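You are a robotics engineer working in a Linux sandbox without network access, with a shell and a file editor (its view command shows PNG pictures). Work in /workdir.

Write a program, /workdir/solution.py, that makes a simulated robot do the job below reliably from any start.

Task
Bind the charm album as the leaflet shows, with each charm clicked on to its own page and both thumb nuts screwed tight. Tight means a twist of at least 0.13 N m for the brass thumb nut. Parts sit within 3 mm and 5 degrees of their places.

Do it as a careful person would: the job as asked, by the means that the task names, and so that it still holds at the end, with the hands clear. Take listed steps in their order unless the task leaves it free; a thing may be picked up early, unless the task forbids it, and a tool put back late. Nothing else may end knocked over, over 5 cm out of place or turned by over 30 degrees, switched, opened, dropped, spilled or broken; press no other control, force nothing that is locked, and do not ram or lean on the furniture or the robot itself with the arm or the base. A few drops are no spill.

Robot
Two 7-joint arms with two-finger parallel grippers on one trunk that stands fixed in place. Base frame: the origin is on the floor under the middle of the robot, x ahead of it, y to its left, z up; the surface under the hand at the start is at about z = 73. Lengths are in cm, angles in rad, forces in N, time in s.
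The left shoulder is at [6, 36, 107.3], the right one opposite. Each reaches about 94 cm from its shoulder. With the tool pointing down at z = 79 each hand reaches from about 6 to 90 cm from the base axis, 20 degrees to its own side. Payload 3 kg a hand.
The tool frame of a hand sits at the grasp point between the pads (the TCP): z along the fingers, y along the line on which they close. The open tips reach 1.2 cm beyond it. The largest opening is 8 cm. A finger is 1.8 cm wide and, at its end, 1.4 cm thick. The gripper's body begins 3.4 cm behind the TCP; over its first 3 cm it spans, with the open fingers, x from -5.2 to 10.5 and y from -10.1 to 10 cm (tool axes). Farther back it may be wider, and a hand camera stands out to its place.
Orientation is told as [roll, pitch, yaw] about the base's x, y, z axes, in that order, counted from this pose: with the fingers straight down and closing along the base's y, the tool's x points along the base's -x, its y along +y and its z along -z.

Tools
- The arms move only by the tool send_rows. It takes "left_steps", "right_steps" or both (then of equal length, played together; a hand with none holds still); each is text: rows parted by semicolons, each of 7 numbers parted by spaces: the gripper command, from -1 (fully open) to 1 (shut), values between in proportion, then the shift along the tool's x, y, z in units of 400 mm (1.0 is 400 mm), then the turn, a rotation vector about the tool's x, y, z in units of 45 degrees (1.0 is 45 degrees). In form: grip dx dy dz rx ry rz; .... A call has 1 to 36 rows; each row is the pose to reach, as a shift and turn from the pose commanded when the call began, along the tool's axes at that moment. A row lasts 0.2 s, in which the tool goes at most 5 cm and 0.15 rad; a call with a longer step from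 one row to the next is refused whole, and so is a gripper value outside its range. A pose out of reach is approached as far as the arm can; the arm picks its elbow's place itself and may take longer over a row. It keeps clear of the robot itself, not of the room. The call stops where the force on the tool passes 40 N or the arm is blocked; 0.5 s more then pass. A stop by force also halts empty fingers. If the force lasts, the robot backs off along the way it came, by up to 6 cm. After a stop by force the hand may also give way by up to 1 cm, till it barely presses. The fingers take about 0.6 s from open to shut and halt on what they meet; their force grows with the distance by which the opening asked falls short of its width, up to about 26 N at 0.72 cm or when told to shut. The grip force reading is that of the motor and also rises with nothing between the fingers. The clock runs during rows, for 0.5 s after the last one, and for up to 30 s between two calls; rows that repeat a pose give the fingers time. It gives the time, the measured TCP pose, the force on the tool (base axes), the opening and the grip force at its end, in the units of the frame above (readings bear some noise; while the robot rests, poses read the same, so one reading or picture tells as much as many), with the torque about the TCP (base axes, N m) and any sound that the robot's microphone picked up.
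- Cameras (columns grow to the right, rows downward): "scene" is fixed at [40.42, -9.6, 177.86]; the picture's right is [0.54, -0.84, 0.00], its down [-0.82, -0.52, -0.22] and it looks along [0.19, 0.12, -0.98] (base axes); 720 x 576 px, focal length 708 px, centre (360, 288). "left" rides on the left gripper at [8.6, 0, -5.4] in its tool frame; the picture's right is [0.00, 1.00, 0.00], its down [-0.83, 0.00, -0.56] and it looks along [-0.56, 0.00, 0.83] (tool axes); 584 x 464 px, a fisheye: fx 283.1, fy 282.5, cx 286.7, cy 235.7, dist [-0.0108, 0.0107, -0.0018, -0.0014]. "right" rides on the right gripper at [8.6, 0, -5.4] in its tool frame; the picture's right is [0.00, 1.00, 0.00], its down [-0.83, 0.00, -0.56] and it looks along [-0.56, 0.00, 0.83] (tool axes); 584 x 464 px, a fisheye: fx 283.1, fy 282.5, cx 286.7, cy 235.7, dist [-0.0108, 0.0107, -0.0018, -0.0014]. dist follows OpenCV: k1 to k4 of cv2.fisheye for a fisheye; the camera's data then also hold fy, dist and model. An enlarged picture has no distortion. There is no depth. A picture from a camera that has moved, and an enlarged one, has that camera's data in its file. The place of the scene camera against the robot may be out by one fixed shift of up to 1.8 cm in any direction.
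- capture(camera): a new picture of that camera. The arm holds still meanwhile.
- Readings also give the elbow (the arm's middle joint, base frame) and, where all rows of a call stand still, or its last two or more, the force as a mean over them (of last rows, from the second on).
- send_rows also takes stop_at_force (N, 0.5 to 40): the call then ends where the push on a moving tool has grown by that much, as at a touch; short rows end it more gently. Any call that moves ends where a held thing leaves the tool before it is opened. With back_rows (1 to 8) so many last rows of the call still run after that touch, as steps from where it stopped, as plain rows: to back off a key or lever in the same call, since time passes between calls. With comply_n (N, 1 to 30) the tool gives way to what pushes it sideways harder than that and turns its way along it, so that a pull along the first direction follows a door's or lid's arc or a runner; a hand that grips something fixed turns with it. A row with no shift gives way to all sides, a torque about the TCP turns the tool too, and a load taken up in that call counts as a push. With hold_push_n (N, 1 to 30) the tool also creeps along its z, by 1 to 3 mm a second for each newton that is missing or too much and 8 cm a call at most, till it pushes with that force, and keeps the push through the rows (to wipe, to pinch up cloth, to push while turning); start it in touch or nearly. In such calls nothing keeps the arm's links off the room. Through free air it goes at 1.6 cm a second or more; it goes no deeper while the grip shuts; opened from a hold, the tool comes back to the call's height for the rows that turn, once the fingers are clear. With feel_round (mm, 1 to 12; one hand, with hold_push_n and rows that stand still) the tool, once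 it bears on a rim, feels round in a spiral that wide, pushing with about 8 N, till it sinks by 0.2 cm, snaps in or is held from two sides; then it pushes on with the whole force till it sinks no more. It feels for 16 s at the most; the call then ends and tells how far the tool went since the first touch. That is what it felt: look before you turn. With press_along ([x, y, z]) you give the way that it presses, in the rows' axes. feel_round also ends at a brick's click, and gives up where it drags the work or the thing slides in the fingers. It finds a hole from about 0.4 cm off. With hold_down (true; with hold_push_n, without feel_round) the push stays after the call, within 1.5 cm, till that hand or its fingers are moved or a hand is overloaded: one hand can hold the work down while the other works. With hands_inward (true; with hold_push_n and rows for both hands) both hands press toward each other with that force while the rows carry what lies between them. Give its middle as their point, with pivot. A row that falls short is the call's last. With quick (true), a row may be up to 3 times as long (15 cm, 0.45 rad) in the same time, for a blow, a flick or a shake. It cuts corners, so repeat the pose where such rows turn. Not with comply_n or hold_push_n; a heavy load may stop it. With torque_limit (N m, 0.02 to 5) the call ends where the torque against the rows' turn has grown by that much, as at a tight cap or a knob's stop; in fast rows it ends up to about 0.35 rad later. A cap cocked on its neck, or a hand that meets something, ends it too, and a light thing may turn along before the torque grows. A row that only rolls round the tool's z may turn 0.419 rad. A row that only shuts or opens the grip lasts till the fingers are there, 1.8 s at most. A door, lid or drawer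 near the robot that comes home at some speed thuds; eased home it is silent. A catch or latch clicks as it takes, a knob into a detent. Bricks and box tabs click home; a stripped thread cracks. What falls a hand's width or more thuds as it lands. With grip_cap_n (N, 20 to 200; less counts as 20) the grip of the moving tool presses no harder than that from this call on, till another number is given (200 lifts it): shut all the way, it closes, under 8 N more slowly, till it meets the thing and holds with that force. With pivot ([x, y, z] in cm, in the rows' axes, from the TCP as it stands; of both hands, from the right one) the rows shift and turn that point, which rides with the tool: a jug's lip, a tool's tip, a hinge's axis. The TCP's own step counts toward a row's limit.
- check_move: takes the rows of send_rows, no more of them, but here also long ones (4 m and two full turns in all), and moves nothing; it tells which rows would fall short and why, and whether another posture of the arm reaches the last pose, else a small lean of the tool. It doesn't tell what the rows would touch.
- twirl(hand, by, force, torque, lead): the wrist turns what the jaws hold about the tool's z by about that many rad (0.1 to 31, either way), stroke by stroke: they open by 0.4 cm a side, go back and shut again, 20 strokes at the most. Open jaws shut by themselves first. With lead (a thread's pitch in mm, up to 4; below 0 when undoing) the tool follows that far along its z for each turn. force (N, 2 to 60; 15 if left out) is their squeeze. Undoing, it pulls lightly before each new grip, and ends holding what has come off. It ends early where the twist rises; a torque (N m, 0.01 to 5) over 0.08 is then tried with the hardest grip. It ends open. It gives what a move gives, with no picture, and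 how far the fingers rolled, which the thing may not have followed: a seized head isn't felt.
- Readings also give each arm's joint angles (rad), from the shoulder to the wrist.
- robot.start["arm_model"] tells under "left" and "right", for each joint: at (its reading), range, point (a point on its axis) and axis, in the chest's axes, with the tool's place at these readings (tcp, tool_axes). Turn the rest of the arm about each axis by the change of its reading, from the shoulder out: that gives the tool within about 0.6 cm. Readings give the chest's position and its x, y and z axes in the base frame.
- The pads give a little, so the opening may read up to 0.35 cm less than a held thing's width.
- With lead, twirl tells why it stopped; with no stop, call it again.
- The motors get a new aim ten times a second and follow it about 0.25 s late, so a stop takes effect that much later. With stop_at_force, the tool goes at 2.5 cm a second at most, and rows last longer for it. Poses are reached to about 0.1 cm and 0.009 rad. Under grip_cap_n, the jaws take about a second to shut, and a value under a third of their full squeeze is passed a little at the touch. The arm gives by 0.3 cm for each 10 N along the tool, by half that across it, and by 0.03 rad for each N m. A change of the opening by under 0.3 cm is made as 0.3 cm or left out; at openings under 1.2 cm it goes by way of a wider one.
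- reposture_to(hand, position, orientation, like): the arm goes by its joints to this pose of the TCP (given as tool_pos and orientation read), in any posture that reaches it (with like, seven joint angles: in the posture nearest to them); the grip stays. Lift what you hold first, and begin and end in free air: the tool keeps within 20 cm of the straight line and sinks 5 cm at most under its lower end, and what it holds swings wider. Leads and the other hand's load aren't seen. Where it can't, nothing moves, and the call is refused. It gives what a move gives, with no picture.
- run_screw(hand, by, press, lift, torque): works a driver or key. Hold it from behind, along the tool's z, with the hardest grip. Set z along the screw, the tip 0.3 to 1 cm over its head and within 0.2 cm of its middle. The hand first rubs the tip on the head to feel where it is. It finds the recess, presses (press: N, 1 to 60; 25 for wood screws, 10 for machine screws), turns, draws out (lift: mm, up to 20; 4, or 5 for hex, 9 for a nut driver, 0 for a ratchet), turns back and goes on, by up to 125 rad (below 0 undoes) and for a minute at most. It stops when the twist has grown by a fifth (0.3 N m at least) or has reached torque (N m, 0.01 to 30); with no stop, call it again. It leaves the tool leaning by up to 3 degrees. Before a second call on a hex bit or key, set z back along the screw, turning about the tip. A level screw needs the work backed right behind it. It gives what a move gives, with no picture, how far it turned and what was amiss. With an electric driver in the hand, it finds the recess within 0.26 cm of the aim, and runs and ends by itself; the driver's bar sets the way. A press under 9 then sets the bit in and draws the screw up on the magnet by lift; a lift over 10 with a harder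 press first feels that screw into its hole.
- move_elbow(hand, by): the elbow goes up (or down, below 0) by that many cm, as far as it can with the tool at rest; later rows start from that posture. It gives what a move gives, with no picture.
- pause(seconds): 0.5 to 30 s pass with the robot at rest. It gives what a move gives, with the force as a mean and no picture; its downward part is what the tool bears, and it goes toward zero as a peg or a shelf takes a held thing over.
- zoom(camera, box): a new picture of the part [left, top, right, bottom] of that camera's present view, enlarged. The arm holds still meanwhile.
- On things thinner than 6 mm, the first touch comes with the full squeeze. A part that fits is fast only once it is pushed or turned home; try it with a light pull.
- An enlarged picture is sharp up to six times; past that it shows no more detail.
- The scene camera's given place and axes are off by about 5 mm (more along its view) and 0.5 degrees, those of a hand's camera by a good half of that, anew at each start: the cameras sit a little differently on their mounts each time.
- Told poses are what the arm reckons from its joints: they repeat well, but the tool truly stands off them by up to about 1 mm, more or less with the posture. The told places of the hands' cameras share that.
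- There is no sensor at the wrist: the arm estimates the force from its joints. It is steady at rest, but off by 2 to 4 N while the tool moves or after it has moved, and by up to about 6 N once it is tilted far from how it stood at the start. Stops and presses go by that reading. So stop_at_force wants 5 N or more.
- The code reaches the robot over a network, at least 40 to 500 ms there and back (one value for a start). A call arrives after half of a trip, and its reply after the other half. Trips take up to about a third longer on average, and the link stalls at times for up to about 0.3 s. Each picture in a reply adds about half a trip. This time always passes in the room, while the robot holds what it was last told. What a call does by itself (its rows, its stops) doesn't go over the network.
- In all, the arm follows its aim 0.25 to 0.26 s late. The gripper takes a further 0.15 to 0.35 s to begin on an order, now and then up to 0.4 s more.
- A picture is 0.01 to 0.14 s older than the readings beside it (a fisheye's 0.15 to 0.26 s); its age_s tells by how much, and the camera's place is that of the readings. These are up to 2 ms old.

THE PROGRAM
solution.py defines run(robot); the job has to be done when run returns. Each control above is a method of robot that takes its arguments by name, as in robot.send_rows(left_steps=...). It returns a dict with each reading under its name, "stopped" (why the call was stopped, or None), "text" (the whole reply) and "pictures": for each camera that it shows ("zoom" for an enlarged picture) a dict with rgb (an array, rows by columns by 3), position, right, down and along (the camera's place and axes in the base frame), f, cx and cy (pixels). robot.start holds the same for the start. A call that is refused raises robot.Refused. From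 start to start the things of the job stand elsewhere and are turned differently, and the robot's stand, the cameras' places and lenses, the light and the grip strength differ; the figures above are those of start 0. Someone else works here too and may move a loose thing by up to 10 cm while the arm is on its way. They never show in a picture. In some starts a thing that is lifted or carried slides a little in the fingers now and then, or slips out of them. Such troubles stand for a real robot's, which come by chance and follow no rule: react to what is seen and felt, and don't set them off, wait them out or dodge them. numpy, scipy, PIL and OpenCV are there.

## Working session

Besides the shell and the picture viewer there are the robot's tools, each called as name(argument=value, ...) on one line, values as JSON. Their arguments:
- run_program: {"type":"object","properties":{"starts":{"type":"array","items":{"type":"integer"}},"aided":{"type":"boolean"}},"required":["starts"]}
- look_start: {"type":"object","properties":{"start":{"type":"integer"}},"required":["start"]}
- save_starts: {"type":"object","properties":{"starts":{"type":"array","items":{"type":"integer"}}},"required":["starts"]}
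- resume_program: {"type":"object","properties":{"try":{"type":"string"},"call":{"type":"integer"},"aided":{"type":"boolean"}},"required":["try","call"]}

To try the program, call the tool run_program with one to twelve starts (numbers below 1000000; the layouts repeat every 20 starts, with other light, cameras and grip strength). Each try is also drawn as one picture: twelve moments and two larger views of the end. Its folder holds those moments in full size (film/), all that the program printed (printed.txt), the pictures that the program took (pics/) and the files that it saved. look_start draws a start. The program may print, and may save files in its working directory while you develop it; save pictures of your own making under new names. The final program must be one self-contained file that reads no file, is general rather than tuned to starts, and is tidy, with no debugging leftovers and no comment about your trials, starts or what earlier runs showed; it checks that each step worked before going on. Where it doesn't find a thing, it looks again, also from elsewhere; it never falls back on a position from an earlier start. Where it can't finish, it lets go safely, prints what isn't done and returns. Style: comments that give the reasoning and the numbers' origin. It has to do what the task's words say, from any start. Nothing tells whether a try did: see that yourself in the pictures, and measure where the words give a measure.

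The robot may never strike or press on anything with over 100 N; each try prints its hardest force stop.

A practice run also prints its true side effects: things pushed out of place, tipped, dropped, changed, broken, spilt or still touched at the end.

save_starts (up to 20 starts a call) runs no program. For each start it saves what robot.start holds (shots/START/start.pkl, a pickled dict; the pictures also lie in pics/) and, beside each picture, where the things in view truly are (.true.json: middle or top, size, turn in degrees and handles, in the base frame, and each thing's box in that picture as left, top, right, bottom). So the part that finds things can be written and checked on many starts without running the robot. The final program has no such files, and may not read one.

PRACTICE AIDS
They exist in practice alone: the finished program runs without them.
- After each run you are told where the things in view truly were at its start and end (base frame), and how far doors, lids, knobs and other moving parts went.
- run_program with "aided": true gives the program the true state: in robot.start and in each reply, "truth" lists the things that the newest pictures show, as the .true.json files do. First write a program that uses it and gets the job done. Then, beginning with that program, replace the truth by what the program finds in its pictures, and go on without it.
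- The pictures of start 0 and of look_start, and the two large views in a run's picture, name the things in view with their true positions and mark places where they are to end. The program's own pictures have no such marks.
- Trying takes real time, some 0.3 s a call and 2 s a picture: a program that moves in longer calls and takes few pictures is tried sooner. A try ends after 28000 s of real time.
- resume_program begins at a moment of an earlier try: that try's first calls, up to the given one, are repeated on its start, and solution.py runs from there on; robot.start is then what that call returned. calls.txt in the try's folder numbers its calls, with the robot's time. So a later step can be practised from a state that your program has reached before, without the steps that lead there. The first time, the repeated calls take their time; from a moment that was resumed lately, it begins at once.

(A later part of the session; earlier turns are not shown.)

```bash
cd /workdir && cat src/s3_*.py src/s4_*.py
```

```text
# --------------------------------------------------------------------------- hands

DOWN = pose(rotation=np.diag([-1.0, 1.0, -1.0]))
TIP = 1.2
OPEN, SHUT = 8.0, 0.0


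def tool_pose(position, yaw=0.0, swing=(0, 0, 0)):
    """The tool pointing down, turned by yaw (degrees), then leant by a level rotation vector."""
    return twist(np.r_[position, swing]) @ turn("z", yaw) @ DOWN


def swing_of(tool):
    axis = np.cross(-UP, tool[:3, 2])
    return axis / max(norm(axis), 1e-9) * np.arctan2(norm(axis), -tool[2, 2])


# The hand as boxes (low corner, high corner) in the tool's frame, measured in the other hand's pictures:
# the body in two steps, the block on its back, the camera and its stalk, and the wrist.
BODY = [((-1.9, -10.2, -5.5), (1.9, 10.2, -3.4)), ((-2.8, -10.4, -11.0), (2.8, 10.4, -5.5)),
        ((-5.2, -1.8, -8.5), (-2.8, 1.8, -4.3)), ((7.2, -2.2, -8.4), (10.9, 2.2, -4.6)),
        ((2.8, -0.8, -10.0), (7.2, 0.8, -7.0)), ((-4.4, -4.4, -14.0), (4.4, 4.4, -10.7)),
        ((-7.5, -4.5, -24.0), (7.5, 4.5, -14.0)), ((-4.5, -8.5, -24.0), (4.5, 8.5, -14.0))]


def finger_boxes(gap, thick, top, end, wide=0.9):
    return [((-wide, gap / 2, top), (wide, gap / 2 + thick, end)),
            ((-wide, -gap / 2 - thick, top), (wide, -gap / 2, end))]


def finger_ends(gap):
    return finger_boxes(gap, 1.4, -0.6, TIP)


def finger_roots(gap):
    return finger_boxes(gap, 2.6, -3.4, -0.6, wide=1.05)


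def pad_edges(gap):
    """The edges of the open pads that the hand's own camera sees, as fitted in enlarged pictures."""
    ends = np.array([((0.845, 0.98, -0.4), (0.845, 0.98, 0.85)), ((0.75, 0.83, -0.59), (-0.7, 0.83, -0.59)),
                     ((-0.895, 0.2, -0.56), (-0.895, 0.6, -0.56)),
                     ((0.845, 0.25, 0.985), (0.845, 0.75, 0.985))]) + (0, gap / 2, 0)
    return Lines(np.vstack([ends, ends * (1, -1, 1)]), 0.06)


class Hand:
    """One arm with its gripper and camera."""

    def __init__(self, robot, side):
        self.robot, self.side, self.sign = robot, side, 1 if side == "left" else -1
        self.shoulder = (np.array(robot.start["chest position"])
                         + robot.start["arm_model"][side]["point"][0] @ np.array(robot.start["chest axes"]))
        self.lens = robot.start["pictures"][side]
        # What it holds: the part, its pose in the tool's frame and its width between the jaws.
        self.opening, self.part, self.load, self.width = OPEN, None, None, None
        self.sounds, self.beyond, self.cast = [], [], None
        self.home = tool_pose((self.shoulder[0] + 36, self.shoulder[1] + 16 * self.sign, self.shoulder[2] - 2))
        self.note(robot.start)
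        self.mount = inv(self.tool) @ camera_pose(self.lens)

    def note(self, reply):
        angles = reply[self.side + "_orientation"]
        self.tool = pose(reply[self.side + "_tool_pos"], Rotation.from_euler("xyz", angles).as_matrix()) @ DOWN
        self.gap = reply[self.side + "_finger_gap"]
        self.roll = self.sign * (np.degrees(reply[self.side + "_joint angles"][6]) + 45)
        self.sounds += re.findall(r"\w+", str(reply.get("heard", "")))
        self.reply = reply
        return reply["stopped"]

    def ask(self, control, **arguments):
        try:
            return getattr(self.robot, control)(**arguments)
        except self.robot.Refused as refusal:
            # A call can also be broken off half way, so the arm's place is read anew.
            with suppress(self.robot.Refused):
                self.note(self.robot.pause(seconds=0.5))
            raise Trouble(f"the {self.side} arm refused {control}: {refusal}") from refusal

    def holds(self):
        """The pads give by up to 0.35 cm, and they sink between a charm's teeth by a little more."""
        return self.part is not None and self.width - 0.65 < self.gap < self.width + 0.3

    def check_grip(self):
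        if self.part and not self.holds():
            raise Trouble(f"the {self.part.name} is not in the {self.side} hand as it should be")

    def is_out(self):
        return apart(self.tool, self.home)[0] > 2

    def wrist(self, tool):
        """The tool's yaw, and how far that is from the middle of the last joint's range.

        That joint runs from -209 to 119 degrees, so its middle is 45 degrees off the arm's own heading.
        """
        out = tool[:2, 3] - self.shoulder[:2]
        middle = np.degrees(np.arctan2(out[1], out[0])) - 45 * self.sign
        near = self.roll if tool is self.tool else 0.0
        off = near + wrap(heading(twist(np.r_[0, 0, 0, -swing_of(tool)]) @ tool @ DOWN) - middle - near)
        return middle + off, off

    def stretch(self, tool):
        """Shoulder to wrist, which is 21 cm behind the TCP and 8.8 cm off the tool's axis (arm_model)."""
        out = tool[:3, 3] - 21 * tool[:3, 2] - self.shoulder
        along = out @ tool[:3, 2]
        return np.hypot(along, norm(out - along * tool[:3, 2]) - 8.8)

    def reaches(self, tool):
        """Within the arm's 72 cm and the last joint's range, and not where it fell short.

        There is more to spare while the hand is empty, so that a plan still holds once the part is measured.
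        """
        spare = 1 if self.part else 2
        return (self.stretch(tool) < 72 - spare and abs(self.wrist(tool)[1]) < 164 - 7 * spare
                and not any(np.less(apart(tool, other), (7, 12)).all() for other in self.beyond))

    def way(self, stops, step, spin):
        """Poses through the stops, at most step cm and spin rad apart, that keep the wrist in its range."""
        poses = []
        for a, b in zip([self.tool] + stops, stops):
            ends = np.array([np.r_[t[:3, 3], self.wrist(t)[0], swing_of(t)] for t in (a, b)])
            change = ends[1] - ends[0]
            count = max(norm(change[:3]) / step, (np.radians(abs(change[3])) + norm(change[4:])) / spin)
            between = np.linspace(*ends, int(count) + 2)[1:]
            poses += [tool_pose(row[:3], row[3], row[4:]) for row in between]
        return poses

    def rows(self, poses):
        units = np.repeat([40.0, np.pi / 4], 3)
        rows = [np.r_[1 - self.opening / 4, untwist(inv(self.tool) @ p) / units] for p in poses]
        return {self.side + "_steps": "; ".join(" ".join(f"{v:.5f}" for v in row) for row in rows)}

    def move(self, *stops, step=4.8, grip=None, **options):
        """Sets the jaws first if asked, then goes through the stops. Gives why it stopped early, or None."""
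        poses = self.way(list(stops), step, 0.14) + [stops[-1]]
        if grip is not None:
            self.opening, poses = grip, [self.tool] * 2 + poses
        while poses:
            # A row's turn is counted from the call's start, so a call has to end short of a half turn.
            count = next((i for i, p in enumerate(poses[:36]) if apart(self.tool, p)[1] > 160), 36)
            stopped = self.note(self.ask("send_rows", **self.rows(poses[:count]), **options))
            if stopped:
                return stopped
            poses = poses[count:]
        return None

    def touch(self, *stops, step=0.3):
        """Moves gently, and stops at a push of 7 N: the force reading itself wanders by up to 4."""
        return self.move(*stops, step=step, stop_at_force=7)

    def screens(self, tool):
        """Boxes that hide things from the camera: the fingers, the gripper's body and, last, what they hold."""
        boxes = np.array(finger_ends(self.gap) + finger_roots(self.gap) + BODY[:2])
        screens = [(tool @ pose((low + high) / 2), (high - low) / 2 + 0.08) for low, high in boxes]
        return screens + ([(tool @ self.load, self.part.shape.box() + 0.15)] if self.part else [])

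    def picture(self, box=None):
        """A view placed by the arm's own reading, so that seeing and moving share their errors."""
        if box is None:
            picture = self.ask("capture", camera=self.side)["pictures"][self.side]
        else:
            picture = self.ask("zoom", camera=self.side, box=box)["pictures"]["zoom"]
        return View(picture, self.tool @ self.mount, self.screens(self.tool), self.cast)

    def look(self, points, margin):
        """An enlarged picture that takes in the points with a margin (cm) round them."""
        corners = (np.reshape(points, (-1, 1, 3)) + margin * np.vstack([np.eye(3), -np.eye(3)])).reshape(-1, 3)
        places = pixels(self.lens, apply(inv(self.tool @ self.mount), corners))
        size = self.lens["rgb"].shape[1::-1]
        low = np.clip(places.min(0), 0, np.subtract(size, 40))
        high = np.clip(places.max(0), low + 40, size)
        return self.picture([int(v) for v in (*low, *high)])


def fit_mount(mount, pads, pad_shots, page, page_shots):
    """Where a camera truly sits on its hand. A shot is a view with the tool's pose.

    The pads, which ride with the tool, fix the camera's place; a page that lies level and is seen from
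    several places fixes how it is turned. Gives the mount, the page's pose and the share of edges that fit.
    """
    for reach in REACHES:
        traced = []
        for shape, (view, tool) in [(pads, s) for s in pad_shots] + [(PAGE, s) for s in page_shots]:
            view.camera = tool @ mount
            frame = page if shape is PAGE else tool
            points, tangents = visible_edges(shape, frame, view)
            planes, found = view.trace(apply(frame, points), tangents @ frame[:3, :3].T,
                                       reach if shape is PAGE else min(reach, 0.07))
            traced.append((shape, tool, points[found], planes[found]))

        def changed(x):
            return mount @ twist(x[:6]), page @ twist([*x[6:9], 0, 0, x[9]])

        def misses(x):
            camera, lying = changed(x)
            return np.concatenate([
                (apply(inv(camera) @ (inv(tool) @ lying if shape is PAGE else np.eye(4)), points) * planes).sum(1)
                for shape, tool, points, planes in traced] + [0.01 * x])

        fit = least_squares(misses, np.zeros(10), loss="cauchy", f_scale=reach / 4)
        mount, page = changed(fit.x)
    return mount, page, float(np.mean(np.abs(fit.fun) < 0.03))


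# --------------------------------------------------------------------------- the bench and its heights

TABLE_HEIGHT = 73.0
# The board's frame has the album's axes; its origin is the middle of the back cover's top in the jig.
BOARD_Z, TABLE_Z, RAILS_Z, JIG_Z = -0.6, -1.7, 0.3, 0.4
BOARD_LOW, BOARD_HIGH = np.array([-40.0, -17.65]), np.array([40.0, 13.35])
# The leaflet is a sheet that leans back from its foot; its frame is the middle of that foot.
LEAFLET_WIDTH, LEAFLET_LENGTH, LEAFLET_SLOPE, LEAFLET_Z = 42.4, 30.3, 60.0, -1.3

# Ranges of hue (degrees), saturation and lightness as View.tones gives them, against the board's grey.
# Each is the measured colour with some 10 degrees and a third to spare. Brass also shows as a pale glare.
COLOURS = {
    "wood": [(53, 70, 0.40, 0.74, 0.6, 1.6)], "brass": [(66, 88, 0.76, 2.0, 0.4, 2.5), (72, 100, 0.2, 2.0, 1.5, 3.0)],
    "purple": [(-55, -20, 0.25, 0.8, 0.4, 1.6)], "white": [(-180, 180, 0.0, 0.18, 1.3, 3.0)],
    "teal": [(-176, -146, 0.33, 1.0, 0.5, 1.6)], "red": [(22, 42, 0.85, 2.5, 0.3, 1.2)],
    "blue": [(-142, -112, 0.3, 1.1, 0.5, 1.4)], "yellow": [(68, 88, 0.8, 2.5, 0.6, 1.8)],
    "green": [(96, 135, 0.3, 1.0, 0.5, 1.3)], "pink": [(8, 42, 0.25, 0.7, 1.0, 2.0)],
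    "black": [(-180, 180, 0.0, 0.45, 0.2, 0.66)],
}
# The leaflet's leaves from the bottom up: the page, the place of its rails on the board, and its charm.
# A strip goes under each page.
LEAVES = [("blue", (20, 8), "gold ring", "brass", RING), ("yellow", (-20, -1.5), "purple flower", "purple", FLOWER),
          ("green", (20, -11), "white hexagon", "white", HEXAGON), ("pink", (-20, 8), "teal sun", "teal", SUN),
          ("black", (20, -1.5), "red cog", "red", COG)]
LEAF = STRIP.thick + PAGE.thick
STACK = len(LEAVES) * LEAF
# A nut slips this far on to its post before the thread takes it.
NUT_ENTRY = 0.37
RAILS = {colour: pose((*place, RAILS_Z + PAGE.thick / 2)) for colour, place, *_ in LEAVES}


def block(low, high):
    return grid(*zip(low, high))


class Part:
    """One of the loose things.

    Its frame is None while it is held or lost; last is then where it was last known to be. It is rough
    while it needs a close look before it is taken. Its seat is its pose on the album or, if it has one,
    on its page. Failed lists the tool's poses at which it could not be taken; shoved counts the pushes
    that it has had, and balked the tries to put it on the album from its present grasp.
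    """

    def __init__(self, name, colour, shape, seat, page=None):
        self.name, self.colour, self.shape, self.seat, self.page = name, colour, shape, seat, page
        # A charm's back is bare wood.
        self.colours = (colour, "wood") if page else (colour,)
        self.frame = self.last = None
        self.rough = self.held = self.bound = False
        self.failed, self.shoved, self.balked = [], 0, 0

    def solid(self):
        return apply(self.frame, self.shape.solid)

    def lose(self, place):
        self.frame, self.last, self.held = None, place, False


def strip_seat(level):
    return pose((SPINE_X, 0, level * LEAF + STRIP.thick / 2))


def nut_seat(foot):
    return pose((*foot, POST_HEIGHT - NUT_ENTRY + NUT.thick / 2))


@lru_cache(maxsize=None)
def skin(boxes, spacing):
    """Points over all faces of some boxes but their backs (low z, toward the wrist)."""
    points = []
    for low, high in boxes:
        inside = grid(*[np.linspace(a, b, int((b - a) / spacing) + 2) for a, b in zip(low, high)])
        points.append(inside[(np.isclose(inside, high).any(1) | np.isclose(inside, low)[:, :2].any(1))])
    return np.vstack(points)


def finger_skin(gap, spare=0.0):
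    """The room that the fingers' ends sweep between a gap and that much more on each side."""
    return skin(tuple(finger_boxes(round(gap, 1), 1.4 + spare, -0.6, TIP)), 0.4)


class Terrain:
    """The height of things over the table, as a map. What clears it can come and go straight from above."""

    CELL, SIZE = 0.1, 1300

    def __init__(self, board, solids):
        self.corner = board[:2, 3] - self.CELL * self.SIZE / 2
        self.heights = np.full((self.SIZE, self.SIZE), board[2, 3] + TABLE_Z, np.float32)
        for solid in sorted(solids, key=lambda points: points[:, 2].max()):
            hull = cv2.convexHull(self.cells(solid)[:, ::-1].astype(np.int32))
            cv2.fillConvexPoly(self.heights, hull, float(solid[:, 2].max()))
        # Sideways margins: 0.1 cm for the fingers, whose place is known best, and 0.6 cm for the rest.
        self.tight, self.wide = (cv2.dilate(self.heights, cv2.getStructuringElement(cv2.MORPH_ELLIPSE, (n, n)))
                                 for n in (3, 13))

    def cells(self, points):
        return np.clip(np.rint((points[..., :2] - self.corner) / self.CELL).astype(int), 0, self.SIZE - 1)

    def sunk(self, points, heights):
        """How far the deepest of the points (last axis but one) lies under the map."""
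        cells = self.cells(points)
        return (heights[cells[..., 0], cells[..., 1]] - points[..., 2]).max(-1)

    def body_lift(self, tool):
        return self.sunk(apply(tool, skin(tuple(BODY), 0.8)), self.wide) + 0.3

    def lift(self, tool, gap, spare=0.0):
        """How far the hand would have to rise from that pose to touch nothing; below 0 it is clear."""
        roots = skin(tuple(finger_roots(round(gap + 2 * spare, 1))), 0.4)
        return max(self.sunk(apply(tool, finger_skin(gap, round(spare, 1))), self.tight),
                   self.sunk(apply(tool, roots), self.tight) + 0.2, self.body_lift(tool))

    def crowding(self, tool):
        """A small cost for a pose whose body stands over something near, as the posts."""
        return 0.3 * max(0.0, 2 + self.body_lift(tool))


class Bench:
    """What is known of the work place."""

    def __init__(self):
        self.strips = [Part("spine strip", "wood", STRIP, strip_seat(len(LEAVES) - 1)) for _ in LEAVES]
        self.pages = [Part(colour + " page", colour, PAGE, pose(UP * ((level + 1) * LEAF - PAGE.thick / 2)))
                      for level, colour in enumerate(RAILS)]
        # In the leaflet a corner or tooth of each charm points along its page; the cog's is 12.75 degrees off.
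        on_pin = pose((PIN_X, 0, (PAGE.thick + COG.thick) / 2))
        self.charms = [Part(name, colour, shape, on_pin @ turn("z", 12.75 * (shape is COG)), page)
                       for (_, _, name, colour, shape), page in zip(LEAVES, self.pages)]
        self.nuts = [Part("thumb nut", "brass", NUT, nut_seat(foot)) for foot in PAGE.holes[:2]]
        self.parts = self.pages + self.nuts + self.charms + self.strips
        self.board = self.album = self.leaflet = None
        # Places where something seemed to be a part, but a close look or a try to take it came to nothing.
        self.doubted = []

    def seat(self, part):
        if part.page is None:
            return self.album @ part.seat
        return (part.page.frame if part.page.bound else self.seat(part.page)) @ part.seat

    def stack(self):
        """How high the album's spine is so far."""
        return sum(part.shape.thick for part in self.strips + self.pages if part.bound)

    def stack_solid(self, leaves):
        return apply(self.album, block((*PAGE.corners.min(0), 0), (*PAGE.corners.max(0), leaves * LEAF + 0.1)))

    def screens(self):
        """The box with which the album, under its top page, hides things from a camera."""
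        height = LEAF * sum(page.bound for page in self.pages) - 0.5
        return [(raised(self.album, height / 2), np.r_[PAGE.box()[:2], height / 2])] if height > 0 else []

    def loose(self):
        return [part for part in self.parts if part.frame is not None and not part.bound]

    def greys(self):
        """Points all over the board, whose grey is the measure for colours."""
        return apply(self.board, grid(span(39, 1), np.arange(-17, 13), [BOARD_Z]))

    def floor(self, place):
        """The height of the board or, beside it, of the table."""
        inside = apply(inv(self.board), (*place[:2], 0))[:2]
        on_board = (inside > BOARD_LOW).all() and (inside < BOARD_HIGH).all()
        return self.board[2, 3] + (BOARD_Z if on_board else TABLE_Z)

    def bears(self, shape, frame):
        """Whether a part can lie like that: flat, with its middle borne and no corner inside the board."""
        under = frame[2, 3] - shape.thick / 2
        floors = [self.floor(corner) for corner in apply(frame, at_height(0.85 * shape.corners))]
        return tilt(frame) < 4 and abs(under - self.floor(frame[:3, 3])) < 0.4 and under > max(floors) - 0.4

    def admits(self, shape, frame):
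        """Whether a loose part could be there: not inside the album or behind the leaflet, and not afloat."""
        fixed, whole = self.terrain(without=self.loose()), self.terrain()
        return (fixed.sunk(frame[None, :3, 3], fixed.heights) < 0.3
                and whole.sunk(apply(frame, shape.solid), whole.wide) > -0.6)

    def fixtures(self):
        """The pages' rails, the jig's corner blocks, the back cover with its charm, and the posts."""
        blocks = [block((3.3, -2.35, BOARD_Z), (4.3, 2.35, RAILS_Z)) * (side, 1, 1) + (*rails[:2, 3], 0)
                  for rails in RAILS.values() for side in (1, -1)]
        blocks += [block((4.3, 1.0, BOARD_Z), (7.1, 3.8, JIG_Z)) * (*sides, 1) for sides in grid((1, -1), (1, -1))]
        cover = [PAGE.solid - UP * PAGE.thick / 2, COG.solid + (PIN_X, 0, COG.thick / 2)]
        for hole in PAGE.holes[:2]:
            ring = hole + polar(POST_RADIUS, np.arange(0, 360, 45))
            cover.append(np.vstack([at_height(ring), at_height(ring, POST_HEIGHT)]))
        return [apply(self.board, solid) for solid in blocks] + [apply(self.album, solid) for solid in cover]

    def leaflet_solids(self):
        """The leaflet in narrow bands, 1.5 cm wider for the fit's error. Till found, it lines the board's far edge."""
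        frame, half = self.leaflet, LEAFLET_WIDTH / 2 + 1.5
        if frame is None:
            frame, half = self.board @ pose((0, BOARD_HIGH[1] + 1, LEAFLET_Z)), BOARD_HIGH[0]
        return [apply(frame @ turn("x", LEAFLET_SLOPE), block((-half, up - 0.25, -0.5), (half, up, 0)))
                for up in np.arange(0.25, LEAFLET_LENGTH + 0.25, 0.25)]

    def terrain(self, without=(), more=()):
        solids = [apply(self.board, block((*BOARD_LOW, TABLE_Z), (*BOARD_HIGH, BOARD_Z)))]
        solids += self.fixtures() + self.leaflet_solids() + list(more)
        for part in self.parts:
            if part not in without and part.frame is not None:
                solids.append(part.solid())
                if part.shape is PAGE:
                    solids.append(apply(part.frame, block((PIN_X - 0.25, -0.25, 0),
                                                          (PIN_X + 0.25, 0.25, PAGE.thick / 2 + PIN_HEIGHT))))
        return Terrain(self.board, solids)
```

```bash
cd /workdir && cat src/s5_*.py src/s6_*.py
```

```text
# --------------------------------------------------------------------------- choosing grasps

# tool: the pose at which the jaws shut; width: the part between them; spare: the room on each side before;
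# load: the part's pose in the tool's frame once the jaws have squared it up.
Grasp = namedtuple("Grasp", "cost hand tool width spare load")
LEANS = (0, 10, -10, 20, -20, 30, -30, 40, -40)
# Places (x, z) on the pad at which the middle of a part's wall may lie. The pad spans 1.8 by 1.7 cm.
BITES = grid(span(0.6, 0.2), [0], np.arange(0.35, 1.11, 0.05))
# Opening of each jaw on letting go.
RELEASE = 0.3


def is_flat(frame):
    return tilt(frame) < 4


def upright(frame):
    return frame if frame[2, 2] >= 0 else frame @ turn("x", 180)


def leant(yaw, lean, roll=0):
    """The tool turned by yaw, its closing line sloped by roll, and leant about that line."""
    return turn("z", yaw) @ DOWN @ turn("x", roll) @ turn("y", lean)


def strain(hand, tool):
    """The cost of a pose near the end of the arm's reach or the wrist's range, where it is least exact."""
    return max(0.0, hand.stretch(tool) - 66) / 2 + (hand.wrist(tool)[1] / 130) ** 4


def best_bite(part, terrain, turned, pinch):
    """Sets the turned tool on a pinch (a frame whose x runs through both walls) as deep as there is room."""
    shape, rotation, middle = part.shape, turned[:3, :3], pinch[:3, 3]
    half = (apply(inv(pinch), part.solid())[:, 0]).max()
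    width = 2 * np.abs((part.solid() - middle) @ rotation[:, 1]).max()
    walls = BITES + np.array([[1], [-1]])[:, None] * (half * pinch[:3, 0] @ rotation) * (1, 0, 1)
    fits = ((np.abs(walls[..., 0]) < 0.65) & (np.abs(walls[..., 2] - 0.35) < 0.76)).all(0)
    costs = 4 * norm(walls - (0, 0, 0.35), axis=2).max(0) + 2 * np.abs(BITES[:, 0])
    places = middle - BITES @ rotation.T
    usual = middle - 0.8 * rotation[:, 2]
    fits &= places[:, 2] > usual[2] + terrain.body_lift(pose(usual, rotation))
    if is_flat(part.frame):
        # On the album the tips have to stay over what the part is put on; beside a page there is room.
        lowest = places[:, 2] + (finger_skin(width) @ rotation[2]).min()
        under = {PAGE: -0.55 - 3 * abs(rotation[2, 1]), STRIP: 0.08, NUT: 0.24}.get(shape, 0.14)
        fits &= lowest > middle[2] - shape.thick / 2 + under
    options = []
    for spare, price in ((0.7, 0.0), (0.4, 1.0), (0.2, 3.0)):
        sunk = terrain.sunk(places[fits][:, None] + finger_skin(width, spare) @ rotation.T, terrain.tight)
        options += [(cost + price, place, spare) for cost, place, depth in zip(costs[fits], places[fits], sunk)
                    if depth < (-0.03 if shape is PAGE else -0.08)]
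        if options:
            break
    if not options:
        return None
    cost, place, spare = min(options, key=lambda option: option[0])
    tool = pose(place, rotation)
    held = inv(tool) @ pinch
    # The jaws square a part up unless it lies so askew that they meet it beyond its diagonal.
    askew = np.cross(held[:3, 0], (0, np.sign(held[1, 0]), 0))
    if norm(askew) < shape.thick / (2 * half):
        held = twist(np.r_[held[:3, 3], askew]) @ pose(rotation=held[:3, :3])
    return Grasp(cost, None, tool, width, spare, held @ inv(pinch) @ part.frame)


def grasps(part, hands, terrain):
    """The ways to take a part that touch nothing else, cheapest first."""
    found = []
    for angle, offset, firm in part.shape.pinches:
        pinch = part.frame @ turn("z", angle) @ pose((0, offset, 0))
        slope = np.degrees(np.arcsin(pinch[2, 0]))
        # The hand is 20 cm wide and stands 4.6 cm over its tips, so it can follow a slope up to 18 degrees.
        follow = np.clip(slope, -18, 18)
        if abs(slope - follow) > 18 * (part.shape is STRIP and not firm):
            continue
        price = abs(slope) / 5 + (0 if firm else 3 + abs(offset) / 2)
        # Rolled a little, a hand that takes a page gains room from the leaflet.
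        rolls = (0, 5, -5) if part.shape is PAGE and firm else [0]
        for side, lean, roll in grid((1, -1), LEANS[:-2] if part.shape is PAGE else LEANS, rolls):
            turned = leant(heading(pinch) + 90 * side, lean, follow * side + roll)
            near = pose(pinch[:3, 3]) @ turned @ pose((0, 0, -0.8))
            able = [hand for hand in hands if hand.reaches(near)]
            grasp = able and terrain.body_lift(near) < 0.6 and best_bite(part, terrain, turned, pinch)
            # A page that rises toward the hand's camera would blind it.
            blind = grasp and grasp.load[0, 3] > 2 and grasp.load[2, 3] < -0.5
            if grasp and not blind and terrain.lift(grasp.tool, grasp.width, grasp.spare) < 0:
                again = sum(np.less(apart(grasp.tool, tool), (1.5, 25)).all() for tool in part.failed)
                cost = grasp.cost + price + (lean / 20) ** 2 + abs(roll) + 4 * again
                found += [grasp._replace(cost=cost + strain(hand, grasp.tool), hand=hand) for hand in able]
    return sorted(found, key=lambda grasp: grasp.cost)


def entry(part):
    """How high over its seat a part is when it first meets the posts or the pin."""
    return PIN_HEIGHT if part.page else POST_HEIGHT - part.seat[2, 3] + part.shape.thick / 2


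def placing(part, hand, load, width, seat, terrain):
    """The best way to bring a held part to its seat, or None.

    Gives the cost, the tool's pose with the part on the seat, and how far over that the hand has to let
    go because its body would meet the posts. Once past their ledge, a strip or a page slides down by
    itself; a charm or a nut has to be brought all the way.
    """
    shape = part.shape
    most = np.clip(entry(part) - LEDGE - 0.4, 0.65, 2.2) if len(shape.holes) > 1 else 0.0
    if shape is NUT and (tilt(load) > 3 or norm(load[:2, 3]) > 0.2):
        return None
    if shape is PAGE and abs(apply(inv(load), (0, 0, 0.4))[0] - SPINE_X) > 1.2:
        return None
    # Seen edge on by the hand's camera, under 14 degrees at its 10 cm, a part can't be measured.
    if abs((inv(load) @ hand.mount)[2, 3]) < 2.5:
        return None
    options = []
    for spin in np.arange(0, 360, shape.period or 15):
        tool = seat @ turn("z", spin) @ inv(load if load[2, 2] < 0 or shape.sided else load @ turn("x", 180))
        if tool[2, 2] > -0.7 or abs(tool[2, 1]) > 0.15 or not hand.reaches(tool):
            continue
        short = max(0.0, terrain.lift(tool, width, RELEASE))
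        if short <= most:
            turning = apart(hand.tool, tool)[1] / 60 if hand.part else 0.0
            options.append((strain(hand, tool) + short + terrain.crowding(tool) + turning, tool, short))
    return min(options, key=lambda option: option[0], default=None)


def levelling(load):
    """The best lean at which to let a held part go over the board, and its tilt then.

    Beyond 24 degrees one way the hand's camera would meet the board, beyond 40 the other way its back.
    """
    options = [(lean, tilt(leant(0, lean) @ load)) for lean in range(-24, 41, 2)]
    return min(options, key=lambda option: option[1] + option[0] ** 2 / 200)


def direct_plans(part, seat, terrain, options):
    """Those of the grasps from which the part can go straight to its seat, with the cost of that added."""
    best = np.inf
    for grasp in options:
        if grasp.cost > best:
            break
        way = placing(part, grasp.hand, grasp.load, grasp.width, seat, terrain)
        if way:
            best = min(best, grasp.cost + way[0])
            yield grasp._replace(cost=grasp.cost + way[0])


def plans(part, hands, seat, terrain):
    """Grasps for a part, best first.

    One after which it has to be laid down and taken anew costs 8 more, and 12 on top if it then shows its back.
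    """
    options = grasps(part, hands, terrain)
    found = list(direct_plans(part, seat, terrain, options[:60]))
    for grasp in options[:40]:
        if found and grasp.cost + 8 > min(other.cost for other in found):
            break
        # From 35 degrees even a nut, the tallest part, still falls on to its face.
        left = levelling(grasp.load)[1]
        if left < 35:
            more = 20 * (part.shape is PAGE) + 12 * (part.shape.sided and grasp.load[2, 2] > 0)
            found.append(grasp._replace(cost=grasp.cost + 8 + left / 10 + more))
    return sorted(found, key=lambda grasp: grasp.cost)


def way_out(part, grasp, bench):
    """The sideways shift that a part needs before it can rise, as when it lies under a page's corner."""
    terrain = bench.terrain(without=[part])
    roofs = Terrain(bench.board, [page.solid() for page in bench.loose() if page.shape is PAGE and page is not part])
    top = at_height(part.solid()[:, :2], part.solid()[:, 2].max())
    for shift in at_height(np.vstack([(0, 0)] + [polar(far, np.arange(0, 360, 30)) for far in (0.4, 0.8, 1.3, 2)])):
        if roofs.sunk(top + shift, roofs.tight) < 0 and terrain.lift(pose(shift) @ grasp.tool, grasp.width) < 0:
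            return shift
    return np.zeros(3)


def resting_places(part, hand, bench):
    """Where the hand can lay its part on the board with room for the fingers all round, nearest first.

    Each is the tool's pose on letting go, and the part's pose once it has fallen flat.
    """
    terrain, shape = bench.terrain(), part.shape
    places = apply(bench.board, grid(span(36, 2), np.arange(-14, 8, 1.5), [BOARD_Z]))
    room = grid(*[np.linspace(-half, half, int(4 * half)) for half in shape.box()[:2] + 2.2], [0.1 - shape.thick / 2])
    lean = levelling(hand.load)[0]
    options = []
    for yaw in range(0, 360, 30):
        held = leant(yaw, lean) @ hand.load
        fallen = turn("z", heading(held)) @ turn("x", 180 * (held[2, 2] < 0))
        # The part's lowest corner comes to 0.1 cm over the board.
        height = 0.1 - (shape.solid @ held[2, :3]).min()
        around = places[:, None] + UP * shape.thick / 2 + apply(upright(fallen), room)
        for place in places[terrain.sunk(around, terrain.tight) < 0]:
            tool = pose(place + UP * height - held[:3, 3]) @ leant(yaw, lean)
            cost = norm(place - hand.tool[:3, 3]) / 20 + norm(place - bench.board[:3, 3]) / 10 + strain(hand, tool)
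            options.append((cost + apart(tool, hand.tool)[1] / 90, tool, pose(place + UP * shape.thick / 2) @ fallen))
    for _, tool, frame in sorted(options, key=lambda option: option[0]):
        lift = terrain.lift(tool, hand.width, RELEASE) + 0.1
        if lift < 0.9 and hand.reaches(tool) and bench.bears(shape, frame):
            yield raised(tool, max(0.0, lift)), frame


def shoves(part, hands, bench):
    """Ways to push a part with the shut fingertips till it lies flat and free, best first.

    Each is the hand, the tool's poses at the start and the end, and the place that the part is pushed to.
    """
    terrain, solid, middle = bench.terrain(without=[part]), part.solid(), part.frame[:3, 3]
    low = max(solid[:, 2].min(), bench.board[2, 3] + TABLE_Z)
    # It can slide over what it rests on now, as the board's edge, and down from there; never up.
    outline = at_height(solid[:, :2], max(low, *map(bench.floor, solid)) + 0.2)
    ring = at_height(polar(part.shape.radius + 2, np.arange(0, 360, 15)))

    def barred(points):
        cells = terrain.cells(points)
        return np.mean(terrain.heights[cells[:, 0], cells[:, 1]] > points[:, 2])

    options = []
    for angle, far in grid(np.arange(0, 360, 22.5), (2, 3.5, 5.5)):
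        way = at_height(polar(1, [angle]))[0]
        end = np.r_[(middle + far * way)[:2], bench.floor(middle + far * way) + 0.2]
        # The table may end 6 cm from the board.
        inside = apply(inv(bench.board), end)[:2]
        if (end[2] > low + 0.6 or (inside < BOARD_LOW - 3.5).any() or (inside > BOARD_HIGH + 3.5).any()
                or barred(at_height(solid[:, :2] + far * way[:2], end[2]))
                or any(barred(outline + gone * way) > barred(outline) for gone in np.arange(0.5, far, 0.5))):
            continue
        along, aside = (solid - middle) @ way, np.abs((solid - middle) @ np.cross(UP, way))
        # The shut fingers' end measures 1.8 by 2.8 cm; it pushes best with its wide side.
        for yaw, front, half in ((0, 0.9, 1.4), (180, 0.9, 1.4), (90, 1.4, 0.9), (270, 1.4, 0.9)):
            start = tool_pose(np.r_[(middle + (along.min() - front - 0.4) * way)[:2], low + TIP], angle + yaw)
            lane = along[aside < half].min() - along.min() + 0.4 + far
            lift = max(terrain.lift(pose(gone * way) @ start, SHUT) for gone in np.linspace(0, lane, 6))
            start = raised(start, max(lift + 0.15, np.ptp(solid[:, 2]) - 0.7))
            stop = pose(lane * way) @ start
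            bite = solid[(aside < half) & (along < 0.3), 2].max() - (start[2, 3] - TIP)
            # Pushed squarely on a wall a part goes straight; one that stands falls, where across it would roll.
            askew = along[aside < half].min() - along.min() + abs(np.cross(way, part.frame[:3, 2])[2])
            # A charm that stands should fall on its back.
            onto_face = part.shape.sided * max(0.0, way @ part.frame[:3, 2])
            cost = far / 4 + 8 * barred(end + ring) + 3 * askew + 8 * onto_face + front - 2 * bite
            options += [(cost + strain(hand, start), hand, start, stop, end) for hand in hands
                        if bite > 0.25 and hand.reaches(start) and hand.reaches(stop)]
    return [option[1:] for option in sorted(options, key=lambda option: option[0])]


# --------------------------------------------------------------------------- finding things

def outline(corners, frame):
    ends = apply(frame, at_height(corners))
    return list(zip(ends, np.roll(ends, -1, 0)))


# The board's rim with the back cover and the pages on their rails; a page that is gone does little harm.
BOARD_EDGES = Lines(outline(block(BOARD_LOW, BOARD_HIGH)[[0, 1, 3, 2]], pose(UP * BOARD_Z))
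                    + outline(PAGE.corners, np.eye(4))
                    + [edge for rails in RAILS.values() for edge in outline(PAGE.corners, raised(rails, 0.15))], 1.0)
# The leaflet's foot and sides, and the printed lines between its panels.
LEAFLET_EDGES = Lines(apply(turn("x", LEAFLET_SLOPE), np.array(
    [((-21.2, y, 0), (21.2, y, 0)) for y in (0, 0.7, 9.4)]
    + [((x, 0, 0), (x, 18, 0)) for x in (-21.2, -20.2, -12.1, -4.0, 8.1, 20.3, 21.2)])), 0.6)


def coloured(view, colour, greys):
    """A mask of the picture's places that have that colour."""
    tones = view.tones(greys)
    mask = np.zeros(tones[0].shape, bool)
    for ranges in COLOURS[colour]:
        mask |= np.all([(tone >= low) & (tone <= high)
                        for tone, low, high in zip(tones, ranges[::2], ranges[1::2])], 0)
    if colour == "white":
        # The table is nearly as light, so white has to stand out from any longer patch or band through it.
        size = int(5 * view.scale(greys.mean(0))) | 1
        ground = np.max([cv2.morphologyEx(tones[2], cv2.MORPH_OPEN, line.astype(np.uint8)) for line in
                         (np.ones((1, size)), np.ones((size, 1)), np.eye(size), np.eye(size)[::-1])], 0)
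        mask &= tones[2] - ground > 0.15
    return mask.astype(np.float32)


def colour_map(views, colour, places, greys, known=()):
    """Which of the places (rows x columns x 3) some view shows in that colour, apart from known solids."""
    result = np.zeros(places.shape[:2], np.float32)
    for view in views:
        mask = coloured(view, colour, greys)
        for solid in known:
            hull = cv2.convexHull(np.clip(view.project(solid), -3000, 3000).astype(np.int32))
            cv2.fillConvexPoly(mask, hull, 0)
            cv2.polylines(mask, [hull], True, 0, 1 + int(0.5 * view.scale(solid.mean(0))))
        spots = view.project(places)
        seen = cv2.remap(mask, spots.astype(np.float32), None, cv2.INTER_LINEAR, borderValue=0)
        result = np.maximum(result, seen)
    return result


def sheet(xs, ys, z):
    return grid(xs, ys, [z]).reshape(len(xs), len(ys), 3)


def find_board(views, table):
    """The board's pose to a centimetre or so, from the pattern of its four bright pages; or None."""
    cell = 0.5
    places = sheet(np.arange(15, 115, cell), np.arange(-75, 75, cell), table - TABLE_Z + RAILS_Z + PAGE.thick)
    greys = places[::8, ::8].reshape(-1, 3)
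    maps = {colour: cv2.blur(colour_map(views, colour, places, greys), (25, 12))
            for colour in ("blue", "yellow", "green", "pink")}
    best = (0.0, None)
    for yaw in span(30, 1) - 90:
        total = sum(np.roll(maps[colour], -np.rint(apply(turn("z", yaw), RAILS[colour][:3, 3])[:2] / cell).astype(int),
                            (0, 1)) for colour in maps)
        at = np.unravel_index(total.argmax(), total.shape)
        if total[at] > best[0]:
            best = total[at], pose((*(places[at][:2] - (cell / 2, 0)), table - TABLE_Z)) @ turn("z", yaw)
    # A whole page counts about 0.8, so this asks for more than two of them.
    return best[1] if best[0] > 1.8 else None


def fit_board(views, board):
    frames = [raised(board, z) @ turn("z", yaw) for z, yaw in grid(span(0.3, 0.3), span(2, 0.5))]
    frame, share = locate(BOARD_EDGES, views, frames, grid(span(1.6, 0.2), span(1.6, 0.2), [0]),
                          LEVEL * (1, 1, 5, 0.01, 0.01, 1), 0.2, 2)
    return frame if share > 0.5 else None


def fit_leaflet(views, board):
    frames = [board @ pose((x, y, LEAFLET_Z)) @ turn("z", yaw)
              for x, y, yaw in grid(span(12, 4), BOARD_HIGH[1] + np.array([2, 6]), span(10, 1))]
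    frame, share = locate(LEAFLET_EDGES, views, frames, grid(span(2, 0.25), span(2, 0.25), [0]),
                          LEVEL * (1, 1, 0.1, 0.01, 0.01, 1), 0.25, 10)
    return frame if share > 0.45 else None


def facing(part, frame, views, greys):
    """A part's pose, but turned over if it is a charm and the views show that its z is on its back."""
    votes = 0.0
    for view in views if part.page else ():
        eye = apply(inv(frame), view.camera[:3, 3])
        spots = apply(frame, at_height(polar(0.7, np.arange(0, 360, 15)), np.sign(eye[2]) * part.shape.thick / 2))
        if abs(eye[2]) > 0.15 * norm(eye) and view.shows(spots).mean() > 0.4:
            hue, saturation, _ = (sample(tone, view.project(spots[view.shows(spots)])[None]) for tone in view.tones(greys))
            # In light or shade wood has hue 61 to 64 and saturation 0.5 to 0.7; gold, the nearest, 69 and 0.7 up.
            bare = np.mean((np.abs(hue - 62) < 5.5) & (np.abs(saturation - 0.58) < 0.2)) > 0.4
            votes += eye[2] / norm(eye) * (-1 if bare else 1)
    return frame if votes >= 0 else frame @ turn("x", 180)


def fit_loose(bench, part, views, place, reach, close=False):
    """Fits a part within reach (cm) of a place: lying flat on the board or the table, or else any way up.

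    Gives its pose, the share of its edge that fits, the share of its face that has its colour, and
    whether it is the flat fit.
    """
    shape = part.shape
    around = place + shape.radius * np.vstack([np.eye(3), -np.eye(3)])
    views = sorted((view for view in views if view.shows(around).mean() > 0.6),
                   key=lambda view: norm(view.camera[:2, 3] - place[:2]))[:2]
    if not views:
        return None, 0.0, 0.0, False
    masks = [np.max([coloured(view, colour, bench.greys()) for colour in part.colours], 0) for view in views]

    def fill(frame):
        face = apply(frame, shape.solid * (0.75, 0.75, 0.5))
        return np.mean([sample(mask, view.project(face)[None]).mean() for mask, view in zip(masks, views)])

    frames = spins(shape, pose((*place[:2], bench.floor(place) + shape.thick / 2)))
    flat, flat_share = locate(shape, views, frames, grid(span(reach, 0.12), span(reach, 0.12), [0]), LEVEL, 0.12)
    borne = bench.bears(shape, flat)
    flat = levelled(flat, bench.floor(flat[:3, 3]) + shape.thick / 2)
    if not borne or flat_share < (0.8 if close else 0.7):
        step = 0.15 if close and shape is not PAGE else 0.2
        shifts = grid(span(reach, step), span(reach, step), span(1.0, 1.5 * step))
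        # Seen edge on, a rim is easily taken for the board's edge, so the colour has a say too.
        frame, share = locate(shape, views, any_way_up(shape, place, 2.5 * step), shifts, LOOSE, step, 8,
                              bonus=lambda frame: 0.6 * fill(frame))
        for _ in range(2 * close):
            frame, share = max((frame, share), refine(shape, views, frame, LOOSE, (0.3, 0.25) + REACHES),
                               key=lambda fit: fit[1])
        if not borne or share > flat_share + 0.05:
            return facing(part, upright(frame), views, bench.greys()), share, fill(frame), False
    return facing(part, flat, views, bench.greys()), flat_share, fill(flat), True


def fit_seated(part, seat, views):
    """Fits a part on or over its seat. Gives its pose and the share of its edge that fits.

    A strip or a page may hang on the posts, a page then with its far end down.
    """
    shape = part.shape
    frames = [seat @ turn("z", yaw) for yaw in (span(2, 1) if shape is PAGE else [0])]
    if len(shape.holes) > 1:
        holes = pose((shape.holes[0, 0], 0, 0))
        frames += [raised(seat, height) @ holes @ turn("y", droop) @ inv(holes)
                   for height in np.arange(0.2, entry(part) + 0.3, 0.2)
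                   for droop in (np.arange(0, min(7 * height, 20) + 1, 1.5) if shape is PAGE else [0])]
    return locate(shape, views, frames, grid(span(0.3, 0.1), span(0.3, 0.1), [0]),
                  np.array([0.15, 0.15, 0.15, 0.03, 0.03, 0.2]), guess=seat)


def sightings(bench, views, lost, colour, height):
    """Fits of the lost parts to the patches of one colour: (score, name, pose, whether flat) each.

    Pages and the album, whose print has the parts' colours, are left out, unless a height (in the
    board's frame) is given at which to look on top of things.
    """
    cell = 0.2
    xs = np.arange(BOARD_LOW[0] - 8, BOARD_HIGH[0] + 12, cell)
    ys = np.arange(BOARD_LOW[1] - 6, BOARD_HIGH[1] + 10, cell)
    places = apply(bench.board, sheet(xs, ys, BOARD_Z + 0.4 if height is None else height))
    known = [part.solid() for part in bench.parts if part.frame is not None
             and (height is None or colour in part.colours and not part.bound)]
    known += [np.vstack(bench.leaflet_solids()[::20])] + (bench.fixtures() if height is None else [])
    seen = colour_map(views, colour, places, bench.greys(), known)
    kinds = {part.name: part for part in lost}.values()
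    radius = max(part.shape.radius for part in kinds)
    fits = []
    for _ in range(len(lost) + 3):
        cover = cv2.blur(seen, (25, 25) if radius == PAGE.radius else (7, 7))
        at = np.unravel_index(cover.argmax(), cover.shape)
        if cover[at] < 0.25 or sum(fit[0] > 1.1 for fit in fits) >= len(lost):
            break
        # The middle of the patch round that peak is the first guess of the part's middle.
        away = norm(places - places[at], axis=2)
        place = np.average(places.reshape(-1, 3), 0, (seen * (away < 1.3 * radius)).ravel())
        frame, share, fill, flat, part = max(((*fit_loose(bench, part, views, place, 0.8 + radius / 4), part)
                                              for part in kinds), key=lambda fit: fit[1] + 0.1 * fit[3])
        if share > 0.5 and fill > 0.3 and bench.admits(part.shape, frame):
            doubted = any(norm(frame[:3, 3] - place) < 2 for place in bench.doubted)
            fits.append((share + 0.1 * flat + 0.2 * fill - 0.4 * doubted, part.name, frame, flat))
            seen[(np.abs(apply(inv(frame), places)) < part.shape.box() + (0.8, 0.8, 2.0)).all(2)] = 0
        seen[away < 1.2] = 0
    return fits


def find_parts(bench, views, height=None):
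    """Looks for the lost parts, first by colour, then by shape. Poor fits wait till all colours are tried."""
    def lost():
        return sorted((part for part in bench.parts if part.frame is None and not part.held),
                      key=lambda part: part.last is None)

    def settle(least):
        for score, name, frame, flat in sorted(fits, key=lambda fit: -fit[0]):
            part = next((part for part in lost() if part.name == name), None)
            if part and score > least and all(apart(other.frame, frame)[0] > 1.4 for other in bench.loose()
                                              if (other.shape is PAGE) == (part.shape is PAGE)):
                part.frame, part.rough = frame, not flat
                debug("found", part.name, score, apply(inv(bench.board), frame[:3, 3]), tilt(frame), frame[2, 2], flat)

    fits = []
    for colour in dict.fromkeys(part.colour for part in bench.parts):
        wanted = [part for part in lost() if colour in part.colours]
        if wanted:
            fits += sightings(bench, views, wanted, colour, height)
            settle(1.0)
    settle(0.0)
```

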